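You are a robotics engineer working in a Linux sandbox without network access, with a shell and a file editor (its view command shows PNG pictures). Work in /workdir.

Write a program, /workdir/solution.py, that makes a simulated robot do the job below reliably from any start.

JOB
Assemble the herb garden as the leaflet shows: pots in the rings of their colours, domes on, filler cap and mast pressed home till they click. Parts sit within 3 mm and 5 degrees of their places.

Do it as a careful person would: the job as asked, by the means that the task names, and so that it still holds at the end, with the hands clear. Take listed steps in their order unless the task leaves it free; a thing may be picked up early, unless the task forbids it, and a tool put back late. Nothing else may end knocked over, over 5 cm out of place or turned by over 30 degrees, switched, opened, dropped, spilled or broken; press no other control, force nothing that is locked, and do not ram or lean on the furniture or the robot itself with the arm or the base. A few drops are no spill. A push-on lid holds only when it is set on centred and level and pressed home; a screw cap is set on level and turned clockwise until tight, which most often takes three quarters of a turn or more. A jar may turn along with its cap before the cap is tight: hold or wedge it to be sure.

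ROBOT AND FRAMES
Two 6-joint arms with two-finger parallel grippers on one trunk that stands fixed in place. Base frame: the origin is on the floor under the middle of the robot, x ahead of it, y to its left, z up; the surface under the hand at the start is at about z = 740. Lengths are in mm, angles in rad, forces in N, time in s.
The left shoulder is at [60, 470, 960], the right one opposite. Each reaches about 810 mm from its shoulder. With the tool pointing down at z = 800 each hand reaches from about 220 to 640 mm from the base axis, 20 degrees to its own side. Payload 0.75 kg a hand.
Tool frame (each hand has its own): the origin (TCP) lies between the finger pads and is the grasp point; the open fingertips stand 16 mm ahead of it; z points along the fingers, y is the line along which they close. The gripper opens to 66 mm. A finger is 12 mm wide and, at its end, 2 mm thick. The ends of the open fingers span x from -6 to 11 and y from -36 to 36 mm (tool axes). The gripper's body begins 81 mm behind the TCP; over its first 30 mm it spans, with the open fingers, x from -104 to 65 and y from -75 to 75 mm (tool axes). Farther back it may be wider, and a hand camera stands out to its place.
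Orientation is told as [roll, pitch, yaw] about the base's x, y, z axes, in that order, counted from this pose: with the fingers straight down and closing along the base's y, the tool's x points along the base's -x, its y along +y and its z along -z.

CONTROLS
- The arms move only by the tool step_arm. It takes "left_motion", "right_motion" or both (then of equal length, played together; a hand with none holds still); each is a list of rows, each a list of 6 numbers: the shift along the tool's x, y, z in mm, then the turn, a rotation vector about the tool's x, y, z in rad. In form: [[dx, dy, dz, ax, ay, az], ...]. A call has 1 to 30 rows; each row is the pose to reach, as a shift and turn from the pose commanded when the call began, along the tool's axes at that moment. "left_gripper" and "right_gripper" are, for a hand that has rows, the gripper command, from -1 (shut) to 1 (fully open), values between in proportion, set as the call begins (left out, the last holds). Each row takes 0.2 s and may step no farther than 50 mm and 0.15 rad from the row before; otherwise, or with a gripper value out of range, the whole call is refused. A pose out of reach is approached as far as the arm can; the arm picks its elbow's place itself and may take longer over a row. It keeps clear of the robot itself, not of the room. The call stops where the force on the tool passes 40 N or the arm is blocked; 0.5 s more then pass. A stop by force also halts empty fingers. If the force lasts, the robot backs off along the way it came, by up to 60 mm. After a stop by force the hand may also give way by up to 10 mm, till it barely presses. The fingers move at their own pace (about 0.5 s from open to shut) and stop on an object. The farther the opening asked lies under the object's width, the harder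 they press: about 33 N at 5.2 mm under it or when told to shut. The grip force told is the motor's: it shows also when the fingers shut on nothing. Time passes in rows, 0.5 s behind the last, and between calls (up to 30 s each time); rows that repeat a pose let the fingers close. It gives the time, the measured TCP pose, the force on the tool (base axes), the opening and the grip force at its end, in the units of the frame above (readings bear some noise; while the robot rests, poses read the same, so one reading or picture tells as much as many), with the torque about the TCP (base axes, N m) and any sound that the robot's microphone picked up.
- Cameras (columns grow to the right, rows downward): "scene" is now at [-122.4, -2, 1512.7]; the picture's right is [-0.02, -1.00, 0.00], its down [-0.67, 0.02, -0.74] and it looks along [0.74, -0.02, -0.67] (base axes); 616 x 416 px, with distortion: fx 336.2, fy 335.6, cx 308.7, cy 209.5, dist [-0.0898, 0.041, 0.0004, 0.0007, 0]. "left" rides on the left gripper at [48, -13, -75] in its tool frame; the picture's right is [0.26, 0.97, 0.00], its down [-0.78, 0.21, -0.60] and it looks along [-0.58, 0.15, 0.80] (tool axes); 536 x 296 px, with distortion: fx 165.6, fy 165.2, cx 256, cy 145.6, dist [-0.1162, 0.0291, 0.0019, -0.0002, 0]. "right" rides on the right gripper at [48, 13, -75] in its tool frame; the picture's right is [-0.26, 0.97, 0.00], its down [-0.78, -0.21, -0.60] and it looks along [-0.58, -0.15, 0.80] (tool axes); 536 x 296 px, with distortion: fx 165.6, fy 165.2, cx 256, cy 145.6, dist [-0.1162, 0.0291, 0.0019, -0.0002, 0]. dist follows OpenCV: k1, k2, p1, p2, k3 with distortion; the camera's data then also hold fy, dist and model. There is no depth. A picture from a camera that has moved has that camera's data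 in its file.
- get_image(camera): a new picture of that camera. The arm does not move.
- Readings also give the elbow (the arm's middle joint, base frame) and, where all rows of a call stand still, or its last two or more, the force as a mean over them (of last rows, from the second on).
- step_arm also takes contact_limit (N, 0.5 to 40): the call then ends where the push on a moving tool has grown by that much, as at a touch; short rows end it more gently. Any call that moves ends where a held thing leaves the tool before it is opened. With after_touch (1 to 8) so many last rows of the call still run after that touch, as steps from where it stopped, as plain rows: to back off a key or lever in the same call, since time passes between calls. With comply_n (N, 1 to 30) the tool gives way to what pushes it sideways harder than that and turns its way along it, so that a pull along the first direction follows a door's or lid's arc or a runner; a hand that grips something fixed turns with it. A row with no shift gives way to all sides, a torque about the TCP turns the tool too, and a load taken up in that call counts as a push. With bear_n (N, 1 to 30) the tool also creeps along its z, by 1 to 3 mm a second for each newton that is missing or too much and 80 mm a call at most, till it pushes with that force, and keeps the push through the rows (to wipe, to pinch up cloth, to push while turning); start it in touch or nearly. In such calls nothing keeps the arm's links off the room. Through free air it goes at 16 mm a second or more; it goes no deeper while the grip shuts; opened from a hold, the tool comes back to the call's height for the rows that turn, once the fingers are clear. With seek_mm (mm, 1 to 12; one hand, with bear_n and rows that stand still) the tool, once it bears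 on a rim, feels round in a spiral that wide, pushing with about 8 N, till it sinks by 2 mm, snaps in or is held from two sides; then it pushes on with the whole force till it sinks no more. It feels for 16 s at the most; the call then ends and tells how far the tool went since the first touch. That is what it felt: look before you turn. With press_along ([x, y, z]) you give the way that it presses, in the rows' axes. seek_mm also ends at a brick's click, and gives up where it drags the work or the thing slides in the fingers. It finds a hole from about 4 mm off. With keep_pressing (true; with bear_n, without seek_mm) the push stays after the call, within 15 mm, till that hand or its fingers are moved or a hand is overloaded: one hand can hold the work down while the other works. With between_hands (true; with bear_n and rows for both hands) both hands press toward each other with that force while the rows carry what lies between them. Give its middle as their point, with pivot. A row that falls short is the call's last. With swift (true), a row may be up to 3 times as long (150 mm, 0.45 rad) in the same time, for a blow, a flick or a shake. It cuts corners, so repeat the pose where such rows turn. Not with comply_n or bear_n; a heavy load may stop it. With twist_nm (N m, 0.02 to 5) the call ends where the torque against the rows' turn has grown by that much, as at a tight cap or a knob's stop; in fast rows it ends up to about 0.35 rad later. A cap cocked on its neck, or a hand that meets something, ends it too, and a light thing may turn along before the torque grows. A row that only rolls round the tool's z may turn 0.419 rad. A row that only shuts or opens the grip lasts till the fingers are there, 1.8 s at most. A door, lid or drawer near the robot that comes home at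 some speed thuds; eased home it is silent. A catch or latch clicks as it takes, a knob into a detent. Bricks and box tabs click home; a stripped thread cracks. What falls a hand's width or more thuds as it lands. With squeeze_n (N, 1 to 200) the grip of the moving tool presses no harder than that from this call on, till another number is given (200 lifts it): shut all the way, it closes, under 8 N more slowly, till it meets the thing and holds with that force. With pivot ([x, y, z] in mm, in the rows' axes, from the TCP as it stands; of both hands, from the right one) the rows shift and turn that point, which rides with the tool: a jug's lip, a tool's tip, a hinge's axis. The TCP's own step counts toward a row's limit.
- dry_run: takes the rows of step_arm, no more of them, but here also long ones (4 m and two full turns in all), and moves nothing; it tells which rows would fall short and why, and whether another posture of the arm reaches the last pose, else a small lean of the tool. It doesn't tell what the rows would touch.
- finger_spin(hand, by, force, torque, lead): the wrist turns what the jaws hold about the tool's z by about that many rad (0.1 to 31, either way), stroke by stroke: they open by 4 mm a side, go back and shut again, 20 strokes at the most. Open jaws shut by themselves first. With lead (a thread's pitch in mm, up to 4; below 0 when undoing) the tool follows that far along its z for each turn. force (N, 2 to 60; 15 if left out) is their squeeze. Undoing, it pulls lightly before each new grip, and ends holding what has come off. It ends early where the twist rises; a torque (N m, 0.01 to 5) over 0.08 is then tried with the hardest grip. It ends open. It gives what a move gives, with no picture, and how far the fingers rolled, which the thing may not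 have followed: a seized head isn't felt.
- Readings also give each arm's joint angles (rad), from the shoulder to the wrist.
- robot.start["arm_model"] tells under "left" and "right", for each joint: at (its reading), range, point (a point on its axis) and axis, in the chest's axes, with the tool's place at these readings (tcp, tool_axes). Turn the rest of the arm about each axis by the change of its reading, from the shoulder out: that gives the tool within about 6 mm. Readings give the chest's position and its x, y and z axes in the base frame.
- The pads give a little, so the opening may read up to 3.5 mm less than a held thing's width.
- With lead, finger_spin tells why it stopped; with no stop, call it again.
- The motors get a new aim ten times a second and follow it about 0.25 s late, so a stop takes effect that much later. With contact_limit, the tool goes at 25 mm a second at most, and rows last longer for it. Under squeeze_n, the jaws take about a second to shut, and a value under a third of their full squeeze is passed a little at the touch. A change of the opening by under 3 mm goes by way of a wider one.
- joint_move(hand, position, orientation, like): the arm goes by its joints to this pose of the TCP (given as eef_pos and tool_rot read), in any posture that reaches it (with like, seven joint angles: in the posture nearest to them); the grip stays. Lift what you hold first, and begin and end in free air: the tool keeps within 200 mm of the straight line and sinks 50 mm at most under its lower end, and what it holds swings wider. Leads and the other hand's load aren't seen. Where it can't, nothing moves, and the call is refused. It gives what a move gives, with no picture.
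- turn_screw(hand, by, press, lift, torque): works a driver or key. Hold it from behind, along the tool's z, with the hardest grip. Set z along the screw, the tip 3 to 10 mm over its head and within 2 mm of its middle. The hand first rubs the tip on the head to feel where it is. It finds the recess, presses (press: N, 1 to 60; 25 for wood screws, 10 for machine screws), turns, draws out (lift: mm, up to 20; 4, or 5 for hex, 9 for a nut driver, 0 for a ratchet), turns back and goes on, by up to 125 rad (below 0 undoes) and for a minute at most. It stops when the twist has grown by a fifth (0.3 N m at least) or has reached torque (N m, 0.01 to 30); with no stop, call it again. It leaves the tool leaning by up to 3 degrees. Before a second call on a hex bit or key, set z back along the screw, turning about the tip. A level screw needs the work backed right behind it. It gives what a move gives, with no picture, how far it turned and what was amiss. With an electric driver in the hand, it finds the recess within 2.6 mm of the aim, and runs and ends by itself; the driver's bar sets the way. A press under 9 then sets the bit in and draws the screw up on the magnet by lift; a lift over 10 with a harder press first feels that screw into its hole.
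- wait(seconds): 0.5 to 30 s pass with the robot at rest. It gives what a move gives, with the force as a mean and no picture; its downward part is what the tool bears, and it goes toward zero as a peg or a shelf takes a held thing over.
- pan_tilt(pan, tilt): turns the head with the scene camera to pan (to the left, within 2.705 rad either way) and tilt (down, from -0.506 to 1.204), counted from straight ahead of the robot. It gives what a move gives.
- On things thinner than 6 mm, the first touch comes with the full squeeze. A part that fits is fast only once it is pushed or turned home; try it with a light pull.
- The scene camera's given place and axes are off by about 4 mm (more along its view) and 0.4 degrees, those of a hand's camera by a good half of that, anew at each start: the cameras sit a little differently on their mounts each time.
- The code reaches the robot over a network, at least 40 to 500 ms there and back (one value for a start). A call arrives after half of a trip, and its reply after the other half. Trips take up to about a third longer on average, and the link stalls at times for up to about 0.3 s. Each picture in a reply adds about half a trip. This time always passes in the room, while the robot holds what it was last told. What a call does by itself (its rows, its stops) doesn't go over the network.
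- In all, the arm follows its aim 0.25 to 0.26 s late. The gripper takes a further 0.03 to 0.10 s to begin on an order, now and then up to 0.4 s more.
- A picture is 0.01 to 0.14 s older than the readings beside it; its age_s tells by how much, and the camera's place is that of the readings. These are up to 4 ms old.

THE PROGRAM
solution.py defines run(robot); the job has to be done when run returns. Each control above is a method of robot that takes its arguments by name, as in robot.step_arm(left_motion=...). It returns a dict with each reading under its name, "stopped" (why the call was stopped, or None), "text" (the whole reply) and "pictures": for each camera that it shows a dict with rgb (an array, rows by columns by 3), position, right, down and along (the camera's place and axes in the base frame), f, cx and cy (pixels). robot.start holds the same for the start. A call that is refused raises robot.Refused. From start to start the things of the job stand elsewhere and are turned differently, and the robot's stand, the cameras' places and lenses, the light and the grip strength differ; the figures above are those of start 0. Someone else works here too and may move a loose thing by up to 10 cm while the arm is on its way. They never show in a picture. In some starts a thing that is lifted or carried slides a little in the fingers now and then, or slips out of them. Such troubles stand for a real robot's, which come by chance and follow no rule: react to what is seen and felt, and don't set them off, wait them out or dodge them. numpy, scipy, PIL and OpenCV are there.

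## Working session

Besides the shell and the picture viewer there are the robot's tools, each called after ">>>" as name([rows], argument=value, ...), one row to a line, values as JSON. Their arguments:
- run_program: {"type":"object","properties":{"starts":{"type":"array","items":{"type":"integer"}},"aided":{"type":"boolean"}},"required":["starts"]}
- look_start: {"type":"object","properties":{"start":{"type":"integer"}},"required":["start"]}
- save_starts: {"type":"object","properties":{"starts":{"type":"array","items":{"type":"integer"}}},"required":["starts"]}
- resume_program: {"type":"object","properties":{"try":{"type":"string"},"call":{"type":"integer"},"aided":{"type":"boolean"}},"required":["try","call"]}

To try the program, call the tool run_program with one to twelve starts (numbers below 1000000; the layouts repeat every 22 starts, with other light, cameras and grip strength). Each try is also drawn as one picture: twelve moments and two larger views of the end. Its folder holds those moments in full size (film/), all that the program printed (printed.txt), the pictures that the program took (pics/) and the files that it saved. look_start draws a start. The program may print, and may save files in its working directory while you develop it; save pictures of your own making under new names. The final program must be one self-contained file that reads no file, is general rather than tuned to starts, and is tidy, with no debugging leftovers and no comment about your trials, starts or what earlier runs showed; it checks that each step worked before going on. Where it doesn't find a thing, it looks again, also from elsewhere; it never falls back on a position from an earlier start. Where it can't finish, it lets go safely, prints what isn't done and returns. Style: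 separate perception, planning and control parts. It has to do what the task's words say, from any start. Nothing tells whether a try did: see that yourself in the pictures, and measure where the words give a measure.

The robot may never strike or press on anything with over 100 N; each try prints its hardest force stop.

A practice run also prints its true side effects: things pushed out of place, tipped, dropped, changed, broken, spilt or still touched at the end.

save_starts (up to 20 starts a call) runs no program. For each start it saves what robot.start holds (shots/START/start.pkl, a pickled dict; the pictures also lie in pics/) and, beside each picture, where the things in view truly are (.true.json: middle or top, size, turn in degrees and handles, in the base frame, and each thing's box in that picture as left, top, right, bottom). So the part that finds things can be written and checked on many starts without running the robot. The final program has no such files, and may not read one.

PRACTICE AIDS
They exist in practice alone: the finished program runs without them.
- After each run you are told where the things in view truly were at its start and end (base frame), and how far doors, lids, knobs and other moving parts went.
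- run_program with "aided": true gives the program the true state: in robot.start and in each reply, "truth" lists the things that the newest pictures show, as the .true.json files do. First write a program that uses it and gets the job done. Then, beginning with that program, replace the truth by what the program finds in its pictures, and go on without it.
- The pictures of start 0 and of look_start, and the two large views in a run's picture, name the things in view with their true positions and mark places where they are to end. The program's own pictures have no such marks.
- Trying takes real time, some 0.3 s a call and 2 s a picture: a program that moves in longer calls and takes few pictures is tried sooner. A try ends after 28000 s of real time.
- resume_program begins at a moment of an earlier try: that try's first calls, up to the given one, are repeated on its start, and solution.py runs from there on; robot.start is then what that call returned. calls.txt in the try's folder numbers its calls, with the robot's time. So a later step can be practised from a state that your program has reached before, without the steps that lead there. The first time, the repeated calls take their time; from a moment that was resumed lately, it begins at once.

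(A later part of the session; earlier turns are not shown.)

>>> run_program(starts=[535,536,537,538,539,540,541,542,543,544,545])

```text
start 535: the program ran to its end; ended at 790 s after 520 calls; force stops 0; side effects: none; picture: runs/058_start535/film.png
truly, at the start (base frame, mm): herb trough middle [550.0, -40.0, 776.0], turned -79.0 degrees; float gauge middle [355.0, -167.0, 781.0], turned -88.0 degrees; pot deck middle [394.0, 297.0, 755.0], turned -73.0 degrees; basil pot middle [417.0, -421.0, 777.0], turned -118.0 degrees; seedling dome middle [539.0, -464.0, 761.0], turned -97.0 degrees; thyme pot middle [560.0, -252.0, 777.0], turned -78.0 degrees; seedling dome middle [631.0, -346.0, 761.0], turned -100.0 degrees; sage pot middle [390.0, -276.0, 777.0], turned -94.0 degrees; seedling dome middle [710.0, -454.0, 761.0], turned -86.0 degrees; grow lamp middle [652.0, 341.0, 755.0], turned -108.0 degrees; filler cap middle [473.0, -302.0, 748.0], turned -126.0 degrees; lamp mast middle [651.0, -254.0, 863.0], turned -95.0 degrees; mast holder middle [651.0, -254.0, 760.0], turned -95.0 degrees
truly, at the end (base frame, mm): herb trough middle [377.0, -19.0, 776.0], turned -103.0 degrees; float gauge middle [366.0, -123.0, 791.0], turned -116.0 degrees; pot deck middle [359.0, -14.0, 817.0], turned -103.0 degrees; basil pot middle [393.0, 73.0, 799.0], turned -131.0 degrees; seedling dome middle [392.0, 73.0, 834.0], turned -64.0 degrees; thyme pot middle [379.0, 9.0, 799.0], turned -47.0 degrees; seedling dome middle [364.0, -55.0, 834.0], turned -67.0 degrees; sage pot middle [364.0, -55.0, 799.0], turned -85.0 degrees; seedling dome middle [378.0, 9.0, 834.0], turned -23.0 degrees; grow lamp middle [406.0, -25.0, 976.0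], turned -103.0 degrees; filler cap middle [309.0, -109.0, 817.0], turned -93.0 degrees; lamp mast middle [445.0, -34.0, 877.0], turned -13.0 degrees
lamp, attempt 1: the lamp is not where it was
The herb garden is assembled.

start 536: the program ran to its end; ended at 729 s after 506 calls; force stops 0; side effects: none; picture: runs/058_start536/film.png
truly, at the start (base frame, mm): herb trough middle [558.0, -15.0, 776.0], turned -90.0 degrees; float gauge middle [339.0, -120.0, 781.0], turned -52.0 degrees; pot deck middle [447.0, 306.0, 755.0], turned -110.0 degrees; basil pot middle [376.0, -350.0, 777.0], turned -108.0 degrees; seedling dome middle [487.0, -435.0, 761.0], turned -83.0 degrees; thyme pot middle [543.0, -229.0, 777.0], turned -118.0 degrees; seedling dome middle [646.0, -339.0, 761.0], turned -103.0 degrees; sage pot middle [332.0, -198.0, 777.0], turned -93.0 degrees; seedling dome middle [635.0, -424.0, 761.0], turned -70.0 degrees; grow lamp middle [681.0, 274.0, 755.0], turned -60.0 degrees; filler cap middle [427.0, -250.0, 748.0], turned -66.0 degrees; lamp mast middle [642.0, -244.0, 863.0], turned -92.0 degrees
truly, at the end (base frame, mm): herb trough middle [380.0, -14.0, 776.0], turned -102.0 degrees; float gauge middle [369.0, -118.0, 791.0], turned -80.0 degrees; pot deck middle [363.0, -9.0, 817.0], turned -102.0 degrees; basil pot middle [396.0, 79.0, 799.0], turned -135.0 degrees; seedling dome middle [396.0, 78.0, 834.0], turned 25.0 degrees; thyme pot middle [382.0, 13.0, 799.0], turned -99.0 degrees; seedling dome middle [382.0, 12.0, 834.0], turned -56.0 degrees; sage pot middle [369.0, -51.0, 799.0], turned -107.0 degrees; seedling dome middle [369.0, -52.0, 834.0], turned -22.0 degrees; grow lamp middle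 [409.0, -19.0, 976.0], turned -103.0 degrees; filler cap middle [314.0, -105.0, 817.0], turned -48.0 degrees; lamp mast middle [448.0, -28.0, 877.0], turned -13.0 degrees
yellow pot, attempt 1: the yellow pot is not where it was
The herb garden is assembled.

start 537: the program ran to its end; ended at 672 s after 453 calls; force stops 0; side effects: none; picture: runs/058_start537/film.png
truly, at the start (base frame, mm): herb trough middle [579.0, -30.0, 776.0], turned -101.0 degrees; float gauge middle [467.0, -257.0, 781.0], turned -93.0 degrees; pot deck middle [425.0, 319.0, 755.0], turned -71.0 degrees; basil pot middle [457.0, -423.0, 777.0], turned -68.0 degrees; seedling dome middle [552.0, -457.0, 761.0], turned -123.0 degrees; thyme pot middle [579.0, -234.0, 777.0], turned -82.0 degrees; seedling dome middle [668.0, -351.0, 761.0], turned -62.0 degrees; sage pot middle [390.0, -330.0, 777.0], turned -60.0 degrees; seedling dome middle [654.0, -423.0, 761.0], turned -86.0 degrees; grow lamp middle [645.0, 270.0, 755.0], turned -91.0 degrees; filler cap middle [500.0, -346.0, 748.0], turned -86.0 degrees; lamp mast middle [666.0, -263.0, 863.0], turned -83.0 degrees
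truly, at the end (base frame, mm): herb trough middle [383.0, -17.0, 776.0], turned -108.0 degrees; float gauge middle [361.0, -119.0, 791.0], turned -96.0 degrees; pot deck middle [366.0, -11.0, 817.0], turned -108.0 degrees; basil pot middle [408.0, 72.0, 799.0], turned -72.0 degrees; seedling dome middle [387.0, 10.0, 834.0], turned -67.0 degrees; thyme pot middle [387.0, 10.0, 799.0], turned -41.0 degrees; seedling dome middle [408.0, 73.0, 834.0], turned -50.0 degrees; sage pot middle [366.0, -53.0, 799.0], turned -29.0 degrees; seedling dome middle [365.0, -53.0, 834.0], turned -29.0 degrees; grow lamp middle [412.0, -26.0, 976.0], turned -108.0 degrees; filler cap middle [307.0, -101.0, 817.0], turned -45.0 degrees; lamp mast middle [449.0, -39.0, 877.0], turned -18.0 degrees
The herb garden is assembled.

start 538: the program ran to its end; ended at 727 s after 465 calls; force stops 0; side effects: none; picture: runs/058_start538/film.png
truly, at the start (base frame, mm): herb trough middle [590.0, -9.0, 776.0], turned -100.0 degrees; float gauge middle [354.0, -183.0, 781.0], turned -127.0 degrees; pot deck middle [477.0, 318.0, 755.0], turned -89.0 degrees; basil pot middle [406.0, -414.0, 777.0], turned -70.0 degrees; seedling dome middle [547.0, -451.0, 761.0], turned -116.0 degrees; thyme pot middle [552.0, -273.0, 777.0], turned -72.0 degrees; seedling dome middle [635.0, -325.0, 761.0], turned -98.0 degrees; sage pot middle [461.0, -327.0, 777.0], turned -96.0 degrees; seedling dome middle [730.0, -373.0, 761.0], turned -95.0 degrees; grow lamp middle [645.0, 340.0, 755.0], turned -88.0 degrees; filler cap middle [527.0, -360.0, 748.0], turned -91.0 degrees; lamp mast middle [663.0, -224.0, 863.0], turned -110.0 degrees; mast holder middle [663.0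, -224.0, 760.0], turned -110.0 degrees
truly, at the end (base frame, mm): herb trough middle [378.0, -12.0, 776.0], turned -107.0 degrees; float gauge middle [358.0, -115.0, 791.0], turned -141.0 degrees; pot deck middle [360.0, -6.0, 817.0], turned -107.0 degrees; basil pot middle [401.0, 78.0, 799.0], turned -88.0 degrees; seedling dome middle [401.0, 78.0, 834.0], turned -88.0 degrees; thyme pot middle [381.0, 15.0, 799.0], turned -14.0 degrees; seedling dome middle [362.0, -47.0, 834.0], turned -56.0 degrees; sage pot middle [362.0, -48.0, 799.0], turned -54.0 degrees; seedling dome middle [382.0, 15.0, 834.0], turned -53.0 degrees; grow lamp middle [407.0, -22.0, 976.0], turned -107.0 degrees; filler cap middle [302.0, -97.0, 817.0], turned -48.0 degrees; lamp mast middle [445.0, -33.0, 877.0], turned -17.0 degrees
purple dome, attempt 1: the purple dome is not where it was
The herb garden is assembled.

start 539: the program ran to its end; ended at 743 s after 495 calls; force stops 0; side effects: none; picture: runs/058_start539/film.png
truly, at the start (base frame, mm): herb trough middle [586.0, -11.0, 776.0], turned -76.0 degrees; float gauge middle [382.0, -119.0, 781.0], turned -85.0 degrees; pot deck middle [429.0, 320.0, 755.0], turned -101.0 degrees; basil pot middle [373.0, -304.0, 777.0], turned -114.0 degrees; seedling dome middle [445.0, -407.0, 761.0], turned -79.0 degrees; thyme pot middle [552.0, -246.0, 777.0], turned -93.0 degrees; seedling dome middle [724.0, -363.0, 761.0], turned -69.0 degrees; sage pot middle [460.0, -334.0, 777.0], turned -89.0 degrees; seedling dome middle [649.0, -469.0, 761.0], turned -64.0 degrees; grow lamp middle [646.0, 287.0, 755.0], turned -84.0 degrees; filler cap middle [569.0, -392.0, 748.0], turned -110.0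 degrees; lamp mast middle [651.0, -236.0, 863.0], turned -101.0 degrees; mast holder middle [651.0, -236.0, 760.0], turned -101.0 degrees
truly, at the end (base frame, mm): herb trough middle [380.0, 3.0, 776.0], turned -89.0 degrees; float gauge middle [393.0, -102.0, 791.0], turned -86.0 degrees; pot deck middle [362.0, 3.0, 817.0], turned -89.0 degrees; basil pot middle [376.0, 96.0, 799.0], turned -12.0 degrees; seedling dome middle [375.0, 96.0, 834.0], turned -64.0 degrees; thyme pot middle [376.0, 30.0, 799.0], turned -63.0 degrees; seedling dome middle [377.0, -36.0, 834.0], turned -52.0 degrees; sage pot middle [377.0, -36.0, 799.0], turned -50.0 degrees; seedling dome middle [376.0, 30.0, 834.0], turned -4.0 degrees; grow lamp middle [409.0, 3.0, 976.0], turned -90.0 degrees; filler cap middle [335.0, -101.0, 817.0], turned -59.0 degrees; lamp mast middle [449.0, 3.0, 877.0], turned 0.0 degrees
deck, attempt 1: stopped in row 10 (left hand): the held thing left the tool; the commanded pose is now the measured one
While backing off: the deck has slipped out of the hand
purple pot, attempt 1: stopped in row 6 (right hand): the held thing left the tool; the commanded pose is now the measured one
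While backing off: the purple pot has slipped out of the hand
The herb garden is assembled.

start 540: the program ran to its end; ended at 818 s after 482 calls; force stops 0; side effects: none; picture: runs/058_start540/film.png
truly, at the start (base frame, mm): herb trough middle [533.0, -23.0, 776.0], turned -113.0 degrees; float gauge middle [428.0, -241.0, 781.0], turned -97.0 degrees; pot deck middle [440.0, 310.0, 755.0], turned -88.0 degrees; basil pot middle [445.0, -442.0, 777.0], turned -125.0 degrees; seedling dome middle [548.0, -478.0, 761.0], turned -78.0 degrees; thyme pot middle [531.0, -237.0, 777.0], turned -100.0 degrees; seedling dome middle [619.0, -353.0, 761.0], turned -91.0 degrees; sage pot middle [358.0, -244.0, 777.0], turned -75.0 degrees; seedling dome middle [619.0, -448.0, 761.0], turned -95.0 degrees; grow lamp middle [637.0, 299.0, 755.0], turned -82.0 degrees; filler cap middle [448.0, -321.0, 748.0], turned -117.0 degrees; lamp mast middle [626.0, -264.0, 863.0], turned -80.0 degrees; mast holder middle [626.0, -264.0, 760.0], turned -80.0 degrees
truly, at the end (base frame, mm): herb trough middle [378.0, -28.0, 776.0], turned -112.0 degrees; float gauge middle [348.0, -129.0, 791.0], turned -74.0 degrees; pot deck middle [361.0, -21.0, 817.0], turned -112.0 degrees; basil pot middle [409.0, 59.0, 799.0], turned -12.0 degrees; seedling dome middle [359.0, -63.0, 834.0], turned -26.0 degrees; thyme pot middle [383.0, -2.0, 799.0], turned -64.0 degrees; seedling dome middle [408.0, 59.0, 834.0], turned -82.0 degrees; sage pot middle [358.0, -63.0, 799.0], turned -68.0 degrees; seedling dome middle [383.0, -1.0, 834.0], turned -43.0 degrees; grow lamp middle [406.0, -39.0, 976.0], turned -112.0 degrees; filler cap middle [296.0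, -106.0, 817.0], turned -93.0 degrees; lamp mast middle [442.0, -54.0, 877.0], turned -22.0 degrees; mast holder middle [625.0, -264.0, 760.0], turned -80.0 degrees
deck, attempt 1: the deck is not where it was
The herb garden is assembled.

start 541: the program ran to its end; ended at 841 s after 495 calls; force stops 0; side effects: none; picture: runs/058_start541/film.png
truly, at the start (base frame, mm): herb trough middle [507.0, -27.0, 776.0], turned -120.0 degrees; float gauge middle [454.0, -234.0, 781.0], turned -95.0 degrees; pot deck middle [443.0, 314.0, 755.0], turned -83.0 degrees; basil pot middle [346.0, -282.0, 777.0], turned -124.0 degrees; seedling dome middle [448.0, -476.0, 761.0], turned -103.0 degrees; thyme pot middle [528.0, -243.0, 777.0], turned -100.0 degrees; seedling dome middle [714.0, -361.0, 761.0], turned -110.0 degrees; sage pot middle [442.0, -306.0, 777.0], turned -59.0 degrees; seedling dome middle [551.0, -428.0, 761.0], turned -122.0 degrees; grow lamp middle [628.0, 347.0, 755.0], turned -72.0 degrees; filler cap middle [457.0, -390.0, 748.0], turned -83.0 degrees; lamp mast middle [628.0, -261.0, 863.0], turned -95.0 degrees; mast holder middle [628.0, -261.0, 760.0], turned -95.0 degrees
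truly, at the end (base frame, mm): herb trough middle [379.0, -29.0, 776.0], turned -114.0 degrees; float gauge middle [348.0, -129.0, 791.0], turned -73.0 degrees; pot deck middle [363.0, -21.0, 817.0], turned -114.0 degrees; basil pot middle [414.0, 57.0, 799.0], turned -48.0 degrees; seedling dome middle [413.0, 57.0, 834.0], turned -82.0 degrees; thyme pot middle [387.0, -3.0, 799.0], turned -59.0 degrees; seedling dome middle [361.0, -64.0, 834.0], turned -105.0 degrees; sage pot middle [361.0, -63.0, 799.0], turned -37.0 degrees; seedling dome middle [387.0, -3.0, 834.0], turned -71.0 degrees; grow lamp middle [752.0, 385.0, 751.0], turned -78.0 degrees; filler cap middle [295.0, -105.0, 817.0], turned -47.0 degrees; lamp mast middle [443.0, -58.0, 877.0], turned -24.0 degrees; mast holder middle [629.0, -261.0, 760.0], turned -95.0 degrees
yellow pot, attempt 1: the yellow pot is not where it was
lamp, attempt 1: stopped in row 12 (left hand): the held thing left the tool; the commanded pose is now the measured one
While backing off: the lamp has slipped out of the hand
lamp, attempt 2: no way to hold the lamp
lamp, attempt 3: no way to hold the lamp
lamp, attempt 4: no way to hold the lamp
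lamp, attempt 5: no way to hold the lamp
lamp, attempt 6: no way to hold the lamp
Not done: lamp, pressing lamp

start 542: the program ran to its end; ended at 675 s after 469 calls; force stops 0; side effects: none; picture: runs/058_start542/film.png
truly, at the start (base frame, mm): herb trough middle [542.0, -12.0, 776.0], turned -101.0 degrees; float gauge middle [425.0, -214.0, 781.0], turned -66.0 degrees; pot deck middle [539.0, 337.0, 755.0], turned -93.0 degrees; basil pot middle [386.0, -418.0, 777.0], turned -68.0 degrees; seedling dome middle [491.0, -440.0, 761.0], turned -91.0 degrees; thyme pot middle [541.0, -230.0, 777.0], turned -78.0 degrees; seedling dome middle [645.0, -335.0, 761.0], turned -81.0 degrees; sage pot middle [343.0, -225.0, 777.0], turned -71.0 degrees; seedling dome middle [636.0, -404.0, 761.0], turned -92.0 degrees; grow lamp middle [737.0, 289.0, 755.0], turned -58.0 degrees; filler cap middle [464.0, -292.0, 748.0], turned -83.0 degrees; lamp mast middle [628.0, -253.0, 863.0], turned -85.0 degrees; mast holder middle [628.0, -253.0, 760.0], turned -85.0 degrees
truly, at the end (base frame, mm): herb trough middle [382.0, -12.0, 776.0], turned -107.0 degrees; float gauge middle [362.0, -115.0, 791.0], turned -41.0 degrees; pot deck middle [364.0, -6.0, 817.0], turned -107.0 degrees; basil pot middle [405.0, 78.0, 799.0], turned 50.0 degrees; seedling dome middle [385.0, 14.0, 834.0], turned -34.0 degrees; thyme pot middle [385.0, 15.0, 799.0], turned -66.0 degrees; seedling dome middle [365.0, -47.0, 834.0], turned -52.0 degrees; sage pot middle [365.0, -47.0, 799.0], turned -58.0 degrees; seedling dome middle [406.0, 78.0, 834.0], turned -64.0 degrees; grow lamp middle [411.0, -21.0, 976.0], turned -108.0 degrees; filler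 cap middle [306.0, -97.0, 817.0], turned -55.0 degrees; lamp mast middle [448.0, -33.0, 877.0], turned -18.0 degrees; mast holder middle [628.0, -253.0, 760.0], turned -85.0 degrees
deck, attempt 1: the deck is not where it was
The herb garden is assembled.

start 543: the program ran to its end; ended at 698 s after 450 calls; force stops 0; side effects: none; picture: runs/058_start543/film.png
truly, at the start (base frame, mm): herb trough middle [540.0, -7.0, 776.0], turned -84.0 degrees; float gauge middle [443.0, -237.0, 781.0], turned -130.0 degrees; pot deck middle [516.0, 340.0, 755.0], turned -84.0 degrees; basil pot middle [357.0, -402.0, 777.0], turned -99.0 degrees; seedling dome middle [493.0, -436.0, 761.0], turned -114.0 degrees; thyme pot middle [522.0, -215.0, 777.0], turned -79.0 degrees; seedling dome middle [636.0, -348.0, 761.0], turned -54.0 degrees; sage pot middle [356.0, -209.0, 777.0], turned -109.0 degrees; seedling dome middle [660.0, -463.0, 761.0], turned -93.0 degrees; grow lamp middle [758.0, 276.0, 755.0], turned -111.0 degrees; filler cap middle [542.0, -306.0, 748.0], turned -87.0 degrees; lamp mast middle [628.0, -238.0, 863.0], turned -74.0 degrees
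truly, at the end (base frame, mm): herb trough middle [376.0, -2.0, 776.0], turned -89.0 degrees; float gauge middle [388.0, -105.0, 791.0], turned -130.0 degrees; pot deck middle [358.0, -1.0, 817.0], turned -89.0 degrees; basil pot middle [372.0, 92.0, 799.0], turned 20.0 degrees; seedling dome middle [371.0, 25.0, 834.0], turned -53.0 degrees; thyme pot middle [372.0, 25.0, 799.0], turned -53.0 degrees; seedling dome middle [374.0, -41.0, 834.0], turned -10.0 degrees; sage pot middle [374.0, -40.0, 799.0], turned -98.0 degrees; seedling dome middle [371.0, 91.0, 834.0], turned -33.0 degrees; grow lamp middle [768.0, 277.0, 755.0], turned -111.0 degrees; filler cap middle [332.0, -105.0, 817.0], turned -27.0 degrees; lamp mast middle [446.0, -1.0, 877.0], turned 1.0 degrees
lamp, attempt 1: the left arm cannot reach there
lamp, attempt 2: no way to hold the lamp
lamp, attempt 3: no way to hold the lamp
lamp, attempt 4: no way to hold the lamp
lamp, attempt 5: no way to hold the lamp
lamp, attempt 6: no way to hold the lamp
Not done: lamp, pressing lamp

start 544: the program ran to its end; ended at 789 s after 561 calls; force stops 0; side effects: none; picture: runs/058_start544/film.png
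truly, at the start (base frame, mm): herb trough middle [500.0, -11.0, 776.0], turned -101.0 degrees; float gauge middle [353.0, -207.0, 781.0], turned -107.0 degrees; pot deck middle [479.0, 327.0, 755.0], turned -98.0 degrees; basil pot middle [376.0, -367.0, 777.0], turned -96.0 degrees; seedling dome middle [547.0, -474.0, 761.0], turned -71.0 degrees; thyme pot middle [551.0, -256.0, 777.0], turned -88.0 degrees; seedling dome middle [635.0, -345.0, 761.0], turned -83.0 degrees; sage pot middle [476.0, -343.0, 777.0], turned -85.0 degrees; seedling dome middle [710.0, -443.0, 761.0], turned -106.0 degrees; grow lamp middle [652.0, 304.0, 755.0], turned -81.0 degrees; filler cap middle [561.0, -377.0, 748.0], turned -99.0 degrees; lamp mast middle [635.0, -251.0, 863.0], turned -81.0 degrees
truly, at the end (base frame, mm): herb trough middle [382.0, -17.0, 776.0], turned -108.0 degrees; float gauge middle [361.0, -119.0, 791.0], turned -100.0 degrees; pot deck middle [364.0, -11.0, 817.0], turned -108.0 degrees; basil pot middle [405.0, 73.0, 799.0], turned -132.0 degrees; seedling dome middle [385.0, 11.0, 834.0], turned -18.0 degrees; thyme pot middle [386.0, 11.0, 799.0], turned -75.0 degrees; seedling dome middle [406.0, 74.0, 834.0], turned -42.0 degrees; sage pot middle [365.0, -52.0, 799.0], turned -48.0 degrees; seedling dome middle [364.0, -52.0, 834.0], turned -49.0 degrees; grow lamp middle [410.0, -26.0, 976.0], turned -108.0 degrees; filler cap middle [305.0, -101.0, 817.0], turned -57.0 degrees; lamp mast middle [448.0, -39.0, 877.0], turned -18.0 degrees
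The herb garden is assembled.

start 545: the program ran to its end; ended at 858 s after 430 calls; force stops 0; side effects: none; picture: runs/058_start545/film.png
truly, at the start (base frame, mm): herb trough middle [506.0, 4.0, 776.0], turned -90.0 degrees; float gauge middle [362.0, -212.0, 781.0], turned -89.0 degrees; pot deck middle [467.0, 296.0, 755.0], turned -93.0 degrees; basil pot middle [380.0, -336.0, 777.0], turned -99.0 degrees; seedling dome middle [474.0, -432.0, 761.0], turned -85.0 degrees; thyme pot middle [540.0, -218.0, 777.0], turned -86.0 degrees; seedling dome middle [642.0, -322.0, 761.0], turned -100.0 degrees; sage pot middle [482.0, -321.0, 777.0], turned -103.0 degrees; seedling dome middle [558.0, -443.0, 761.0], turned -101.0 degrees; grow lamp middle [671.0, 281.0, 755.0], turned -100.0 degrees; filler cap middle [432.0, -247.0, 748.0], turned -120.0 degrees; lamp mast middle [625.0, -200.0, 863.0], turned -97.0 degrees
truly, at the end (base frame, mm): herb trough middle [378.0, -9.0, 776.0], turned -101.0 degrees; float gauge middle [369.0, -114.0, 791.0], turned -69.0 degrees; pot deck middle [360.0, -6.0, 817.0], turned -101.0 degrees; basil pot middle [392.0, 82.0, 799.0], turned 21.0 degrees; seedling dome middle [378.0, 17.0, 834.0], turned -20.0 degrees; thyme pot middle [378.0, 16.0, 799.0], turned -67.0 degrees; seedling dome middle [366.0, -47.0, 834.0], turned -66.0 degrees; sage pot middle [367.0, -47.0, 799.0], turned -67.0 degrees; seedling dome middle [390.0, 82.0, 834.0], turned -67.0 degrees; grow lamp middle [407.0, -15.0, 976.0], turned -101.0 degrees; filler cap middle [313.0, -103.0, 817.0], turned -101.0 degrees; lamp mast middle [446.0, -23.0, 877.0], turned -11.0 degrees
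purple pot, attempt 1: stopped in row 8 (right hand): the held thing left the tool; the commanded pose is now the measured one
While backing off: the purple pot has slipped out of the hand
The herb garden is assembled.
```

```bash
cd /workdir; ls; wc -l src/*
```

```text
__pycache__
c.png
dev
m.png
m1.png
m2.png
mont.py
pics
runs
seq
shots
solution.py
solution_run039.py
solution_run041.py
solution_run057.py
solution_run058.py
src
src_ctx5_start
src_ctx6_a
src_ctx7_start
src_ctx8_start
src_run034
src_run035
src_run037
src_run041
src_run053
src_run054
src_run057
src_run058
start0
   150 src/a_geometry.py
   149 src/b_shape.py
   288 src/c_parts.py
   218 src/d_view.py
    37 src/e_handcam.py
    86 src/e_layout.py
   166 src/e_survey.py
    62 src/f_kinematics.py
   155 src/g_routes.py
    54 src/h_calibration.py
   213 src/i_choices.py
   194 src/m_arm.py
   175 src/m_body.py
   175 src/n_fitting.py
   270 src/p_job.py
     4 src/z_run.py
  2396 total
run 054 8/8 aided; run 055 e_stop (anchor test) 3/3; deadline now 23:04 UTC
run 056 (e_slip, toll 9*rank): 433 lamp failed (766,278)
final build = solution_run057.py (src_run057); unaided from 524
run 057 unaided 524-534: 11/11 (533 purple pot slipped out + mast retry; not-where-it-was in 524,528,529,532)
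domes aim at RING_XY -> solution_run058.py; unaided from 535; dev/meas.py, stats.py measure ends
```

```bash
cd /workdir; cat src/p_job.py
```

```text
class Job:
    """The steps of the assembly, each tried anew after a setback."""

    ATTEMPTS = 6

    def __init__(self, robot):
        self.body = Body(robot)
        self.link, self.arms, self.layout = self.body.link, self.body.arms, self.body.layout

    # ---- taking a part

    def close_in(self, arm, name, grip, spare=24):
        """Bring the fingers round a thing with some spare opening, steering by the hand's camera; gives its pose."""
        opening = min(grip_width(SHAPES[name], grip) + spare, 66)
        self.body.travel(arm, backed(self.layout.where[name] @ grip, 70), opening=opening)
        lies, doubt = self.layout.where[name], 7.0
        for distance in (22, 0, 0, 0, 0):
            fit = self.layout.sight(arm.look(), name, doubt)
            if fit and fit.count:
                lies = fit.T
                self.layout.correct(name, lies)
            elif distance or tilt_of(lies) < 45 * DEG:  # a tipped part may not show up from very near
                raise Setback(f"the {name} is not where it was")
            goal, doubt = backed(lies @ grip, distance), 1.5
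            if arm.miss(goal) < 2.2 or arm.in_touch:
                break
            arm.steer(goal, step=15)
        if arm.in_touch:
            arm.glide(lifted(arm.tool, 2))
        return lies

    def read_holder(self, arm):
        """The mast's own faces do not show how it is turned; its holder does."""
        self.body.face(arm, apply(self.layout.where["holder"], 20 * Z), 220, 0, 25)
        fit = self.layout.sight(arm.look(), "holder", 15)
        if fit is None:
            raise Setback("the mast's holder is not where it was")
        self.layout.correct("holder", fit.T)
        self.layout.put("mast", lifted(self.layout.where["holder"], 8))

    def take(self, name):
        """Grip the part and lift it; tells whether it can be fitted from that grip."""
        part, arm, where = PARTS[name], self.arms[PARTS[name].hand], self.layout.where
        if name not in where:
            raise Setback(f"the {name} is not found")
        if name == "mast" and "holder" in where and norm((where[name] - lifted(where["holder"], 8))[:3, 3]) < 20:
            self.read_holder(arm)
        seat, room = self.layout.seat(name), self.body.room(arm, name)
        cost, grip = best_grip(part, where[name], seat, room)
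        plan = (grip, grip) if cost < np.inf else Regrasp(part, seat, room).next_grip(where[name])
        if plan is None:
            raise Setback(f"no way to hold the {name}")
        approach, grip = plan
        lies = self.close_in(arm, name, approach)
        held = squared(inv(arm.tool) @ lies, grip)
        self.layout.handled.add(name)
        arm.grip(0)
        if abs(arm.opening + 0.5 - grip_width(part.shape, grip)) > 5:
            raise Setback(f"the fingers did not close on the {name}")
        del where[name]
        arm.cargo, arm.held, arm.span = name, held, arm.opening
        if part.clicks:
            self.link.catch = "open"
        self.body.lift_clear(arm, part.shape.lowest(lies) + 45)
        return cost < np.inf

    def put_down(self, arm):
        """Set the held part on a clear spot of the table, where it is best taken anew."""
        self.body.check_hold(arm)
        name, plan = arm.cargo, Regrasp(PARTS[arm.cargo], self.layout.seat(arm.cargo), self.body.room(arm))
        place, tool = plan.next_place(arm.tool, arm.held)
        self.body.travel(arm, lifted(tool, 25))
        arm.steer(lifted(tool, 6), step=8)
        arm.glide(lifted(tool, -3), step=3)
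        self.let_go(arm)
        self.layout.put(name, place)

    def take_to_fit(self, name):
        for _ in range(REGRASPS + 1):
            if self.take(name):
                return
            self.put_down(self.arms[PARTS[name].hand])
        raise Setback(f"no good grip on the {name}")

    # ---- fitting a part

    def carry_over(self, arm):
        """Bring the held part above its seat; a big one stops higher up first, in case it has slid."""
        part, seat = PARTS[arm.cargo], self.layout.seat(arm.cargo)
        for spare in (0, 3, 8):  # a part that is gripped low is let go just above its seat
            cost, turn = best_turn(part, lifted(seat, spare), arm.held, self.body.room(arm))
            if cost < np.inf:
                break
        arm.held = arm.held @ inv(turn)
        above = lifted(seat, part.entry + HOVER)
        if part.watch:
            self.body.travel(arm, drawn_in(arm.side, lifted(above, 25) @ inv(arm.held), REACH - 10))
            self.body.check_hold(arm)
        self.body.travel(arm, above @ inv(arm.held))

    def clicked(self, name):
        return PARTS[name].clicks and self.link.catch == "shut"

    def let_go(self, arm):
        """Leave the held part where it is; one that has clicked home is fitted."""
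        name, arm.cargo = arm.cargo, None
        self.layout.where[name] = arm.tool @ arm.held
        if self.clicked(name):
            self.layout.where[name] = self.layout.seat(name)
            self.layout.fitted.append(name)
        arm.release()

    def seen_offset(self, name, eye):
        """How a part that should be on its seat lies there, or None where it is not seen."""
        part, view, hand = PARTS[name], eye.look(), self.body.hands(eye)
        base = self.layout.sight(view, part.base, 3.0, hand)
        found = base and self.layout.track(view, name, base.carrying(part.seat, 0.2 * self.layout.PLAY),
                                           slack_of(1.5, 1.5, 1.5, 1.5), slack_of(4, 4, 6, 4), hand)
        return inv(found[1]) @ found[0].T if found and found[0].support > 0.55 else None

    def check_seated(self, name, eye, turns=(None, -25, 25)):
        """Whether a view shows the part in its place; the turn None is the view from where the eye is."""
        seat = self.layout.where[name] = self.layout.seat(name)
        for turn in turns:
            if turn:
                self.body.face(eye, apply(seat, 20 * Z), 190, turn, 30)
            offset = self.seen_offset(name, eye)
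            if offset is not None and norm(offset[:3, 3]) < 3.5 and tilt_of(offset) < 4 * DEG:
                self.layout.fitted.append(name)
                return True
        if offset is None:
            del self.layout.where[name]
        else:
            self.layout.where[name] = seat @ offset
        return False

    def fit_part(self, name):
        arm = self.arms[PARTS[name].hand]
        if arm.cargo is None:
            may_be_in = name in self.layout.handled and not self.layout.on_table(name)
            if may_be_in and self.check_seated(name, arm, (-25, 25)):
                return
            self.take_to_fit(name)
        self.carry_over(arm)
        fitting = Fitting(self.body, arm)
        fitting.seat_part()
        self.let_go(arm)
        if name not in self.layout.fitted and not self.check_seated(name, fitting.eye):
            raise Setback(f"the {name} does not sit right")

    def press_top(self, name):
        """Press a fitted part home with the shut fingertips, which cannot pull the catch open again."""
        arm, lies = self.arms["right"], self.layout.where[name]
        top = Z * SHAPES[name].bounds[1][2]
        cost, tool = best_touch(arm.side, apply(lies, top + 6 * Z), self.body.room(arm))
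        if cost == np.inf:
            raise Setback(f"no way to press the {name}")
        lies = self.close_in(arm, name, inv(lies) @ tool, spare=0)
        over = arm.tool
        arm.press(apply(over, FINGERTIP)[2] - apply(lies, top)[2], 16)
        arm.glide(over, backed(over, 40), step=12)
        if self.link.catch == "open":
            raise Setback(f"no click under the {name}")

    # ---- the trough

    def close_in_on_wall(self, arm, x, places):
        """Bring the fingers round the trough's end wall at x, in a way that suits all its places."""
        room = self.body.room(arm, "trough")

        def cost(grip):
            return sum(taking_effort(arm.side, place @ grip, room, 34) for place in places)

        grips = [grip for y in (-25, -40, -10) for grip in grips_at((x, y, 61), (15, 25, 35, 45), np.pi / 2)]
        self.close_in(arm, "trough", easiest(grips, cost)[1])

    def draw_trough_near(self):
        """Draw the trough to where both arms reach all of it."""
        start, arms = self.layout.where["trough"], self.arms.values()
        goal = best_trough_place(start, self.layout.things("trough", *self.layout.fitted))
        if goal is start:
            return
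        for arm, x in zip(arms, (-133.5, 133.5)):
            self.close_in_on_wall(arm, x, (start, goal))
        for arm in arms:
            arm.grip(0)
        start = self.layout.where["trough"]
        way = straight(start, goal, 8)
        pull = 8 * unit((goal - start)[:3, 3])
        holds = {arm: inv(start) @ arm.tool for arm in arms}
        paths = {arm: follow(arm.side, arm.q, [T @ hold for T in way], 0.0) for arm, hold in holds.items()}
        if None in paths.values():
            raise Setback("the arms cannot draw the trough that way")
        play({arm: arm.rows(path, pull) for arm, path in paths.items()})
        play({arm: arm.rows([arm.q]) for arm in arms})
        ends = [arm.tool @ inv(hold) for arm, hold in holds.items()]
        self.layout.put("trough", levelled(sum(ends) / 2, TABLE_Z))
        for arm in arms:
            arm.grip(30)
        for arm in arms:
            arm.glide(backed(arm.tool, 70), step=15)
        fit = self.layout.sight(self.arms["right"].look(), "trough", 5)
        if fit is None:
            raise Setback("the trough did not follow the hands")
        self.layout.correct("trough", fit.T)

    # ---- setbacks

    def back_off(self, arm):
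        """Take a hand out of touch, with what it holds unless that is fast in its seat."""
        if norm((arm.tool - arm.home)[:3, 3]) < 40:
            return
        if arm.cargo is None:
            return arm.release()
        self.body.check_hold(arm)
        clear = self.layout.seat(arm.cargo)[2, 3] + PARTS[arm.cargo].entry + 16
        if self.clicked(arm.cargo) or not self.body.lift_clear(arm, clear):
            self.let_go(arm)

    def renew_grip(self, arm, anyway):
        """Put a held part down if it cannot be fitted as it is held, or anyway."""
        if arm.cargo:
            cost, _ = best_turn(PARTS[arm.cargo], self.layout.seat(arm.cargo), arm.held, self.body.room(arm))
            if anyway or cost == np.inf:
                self.put_down(arm)

    def recover(self, regrip):
        """Take both hands out of the way after a setback; with regrip, empty them too."""
        moves = (lambda arm: self.link("wait", seconds=0.5), Arm.feel_cargo, self.back_off,
                 lambda arm: self.renew_grip(arm, regrip), self.body.go_home)
        for move, arm in itertools.product(moves, self.arms.values()):
            try:
                move(arm)
            except SETBACKS as setback:
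                print(f"While backing off: {setback}")

    def attempt(self, title, step):
        """Try a step until it works; tells whether it did."""
        for attempt in range(1, self.ATTEMPTS + 1):
            try:
                self.body.survey(("trough", "holder", title) if attempt > 1 else (), title != "calibration")
                step()
                for arm in self.arms.values():
                    self.body.go_home(arm)
                return True
            except SETBACKS as setback:
                print(f"{title}, attempt {attempt}: {setback}")
                self.recover(regrip=attempt in (3, self.ATTEMPTS))
                if title in self.layout.fitted:
                    return True
        return False

    def steps(self):
        """The titles and actions in their order. The mast's catch may spring open unheard while a hand is on it."""
        steps = [("calibration", self.body.calibrate)]
        for name in PARTS:
            steps.append((name, partial(self.fit_part, name)))
            if name == "float":
                steps.append(("drawing the trough near", self.draw_trough_near))
            if name in ("cap", "mast", "lamp"):
                steps.append((f"pressing {name}", partial(self.press_top, name)))
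        return steps

    def assemble(self):
        for arm in self.arms.values():
            arm.anchor(arm.home)
        undone = [title for title, _ in itertools.dropwhile(lambda step: self.attempt(*step), self.steps())]
        print("Not done: " + ", ".join(undone) if undone else "The herb garden is assembled.")
```

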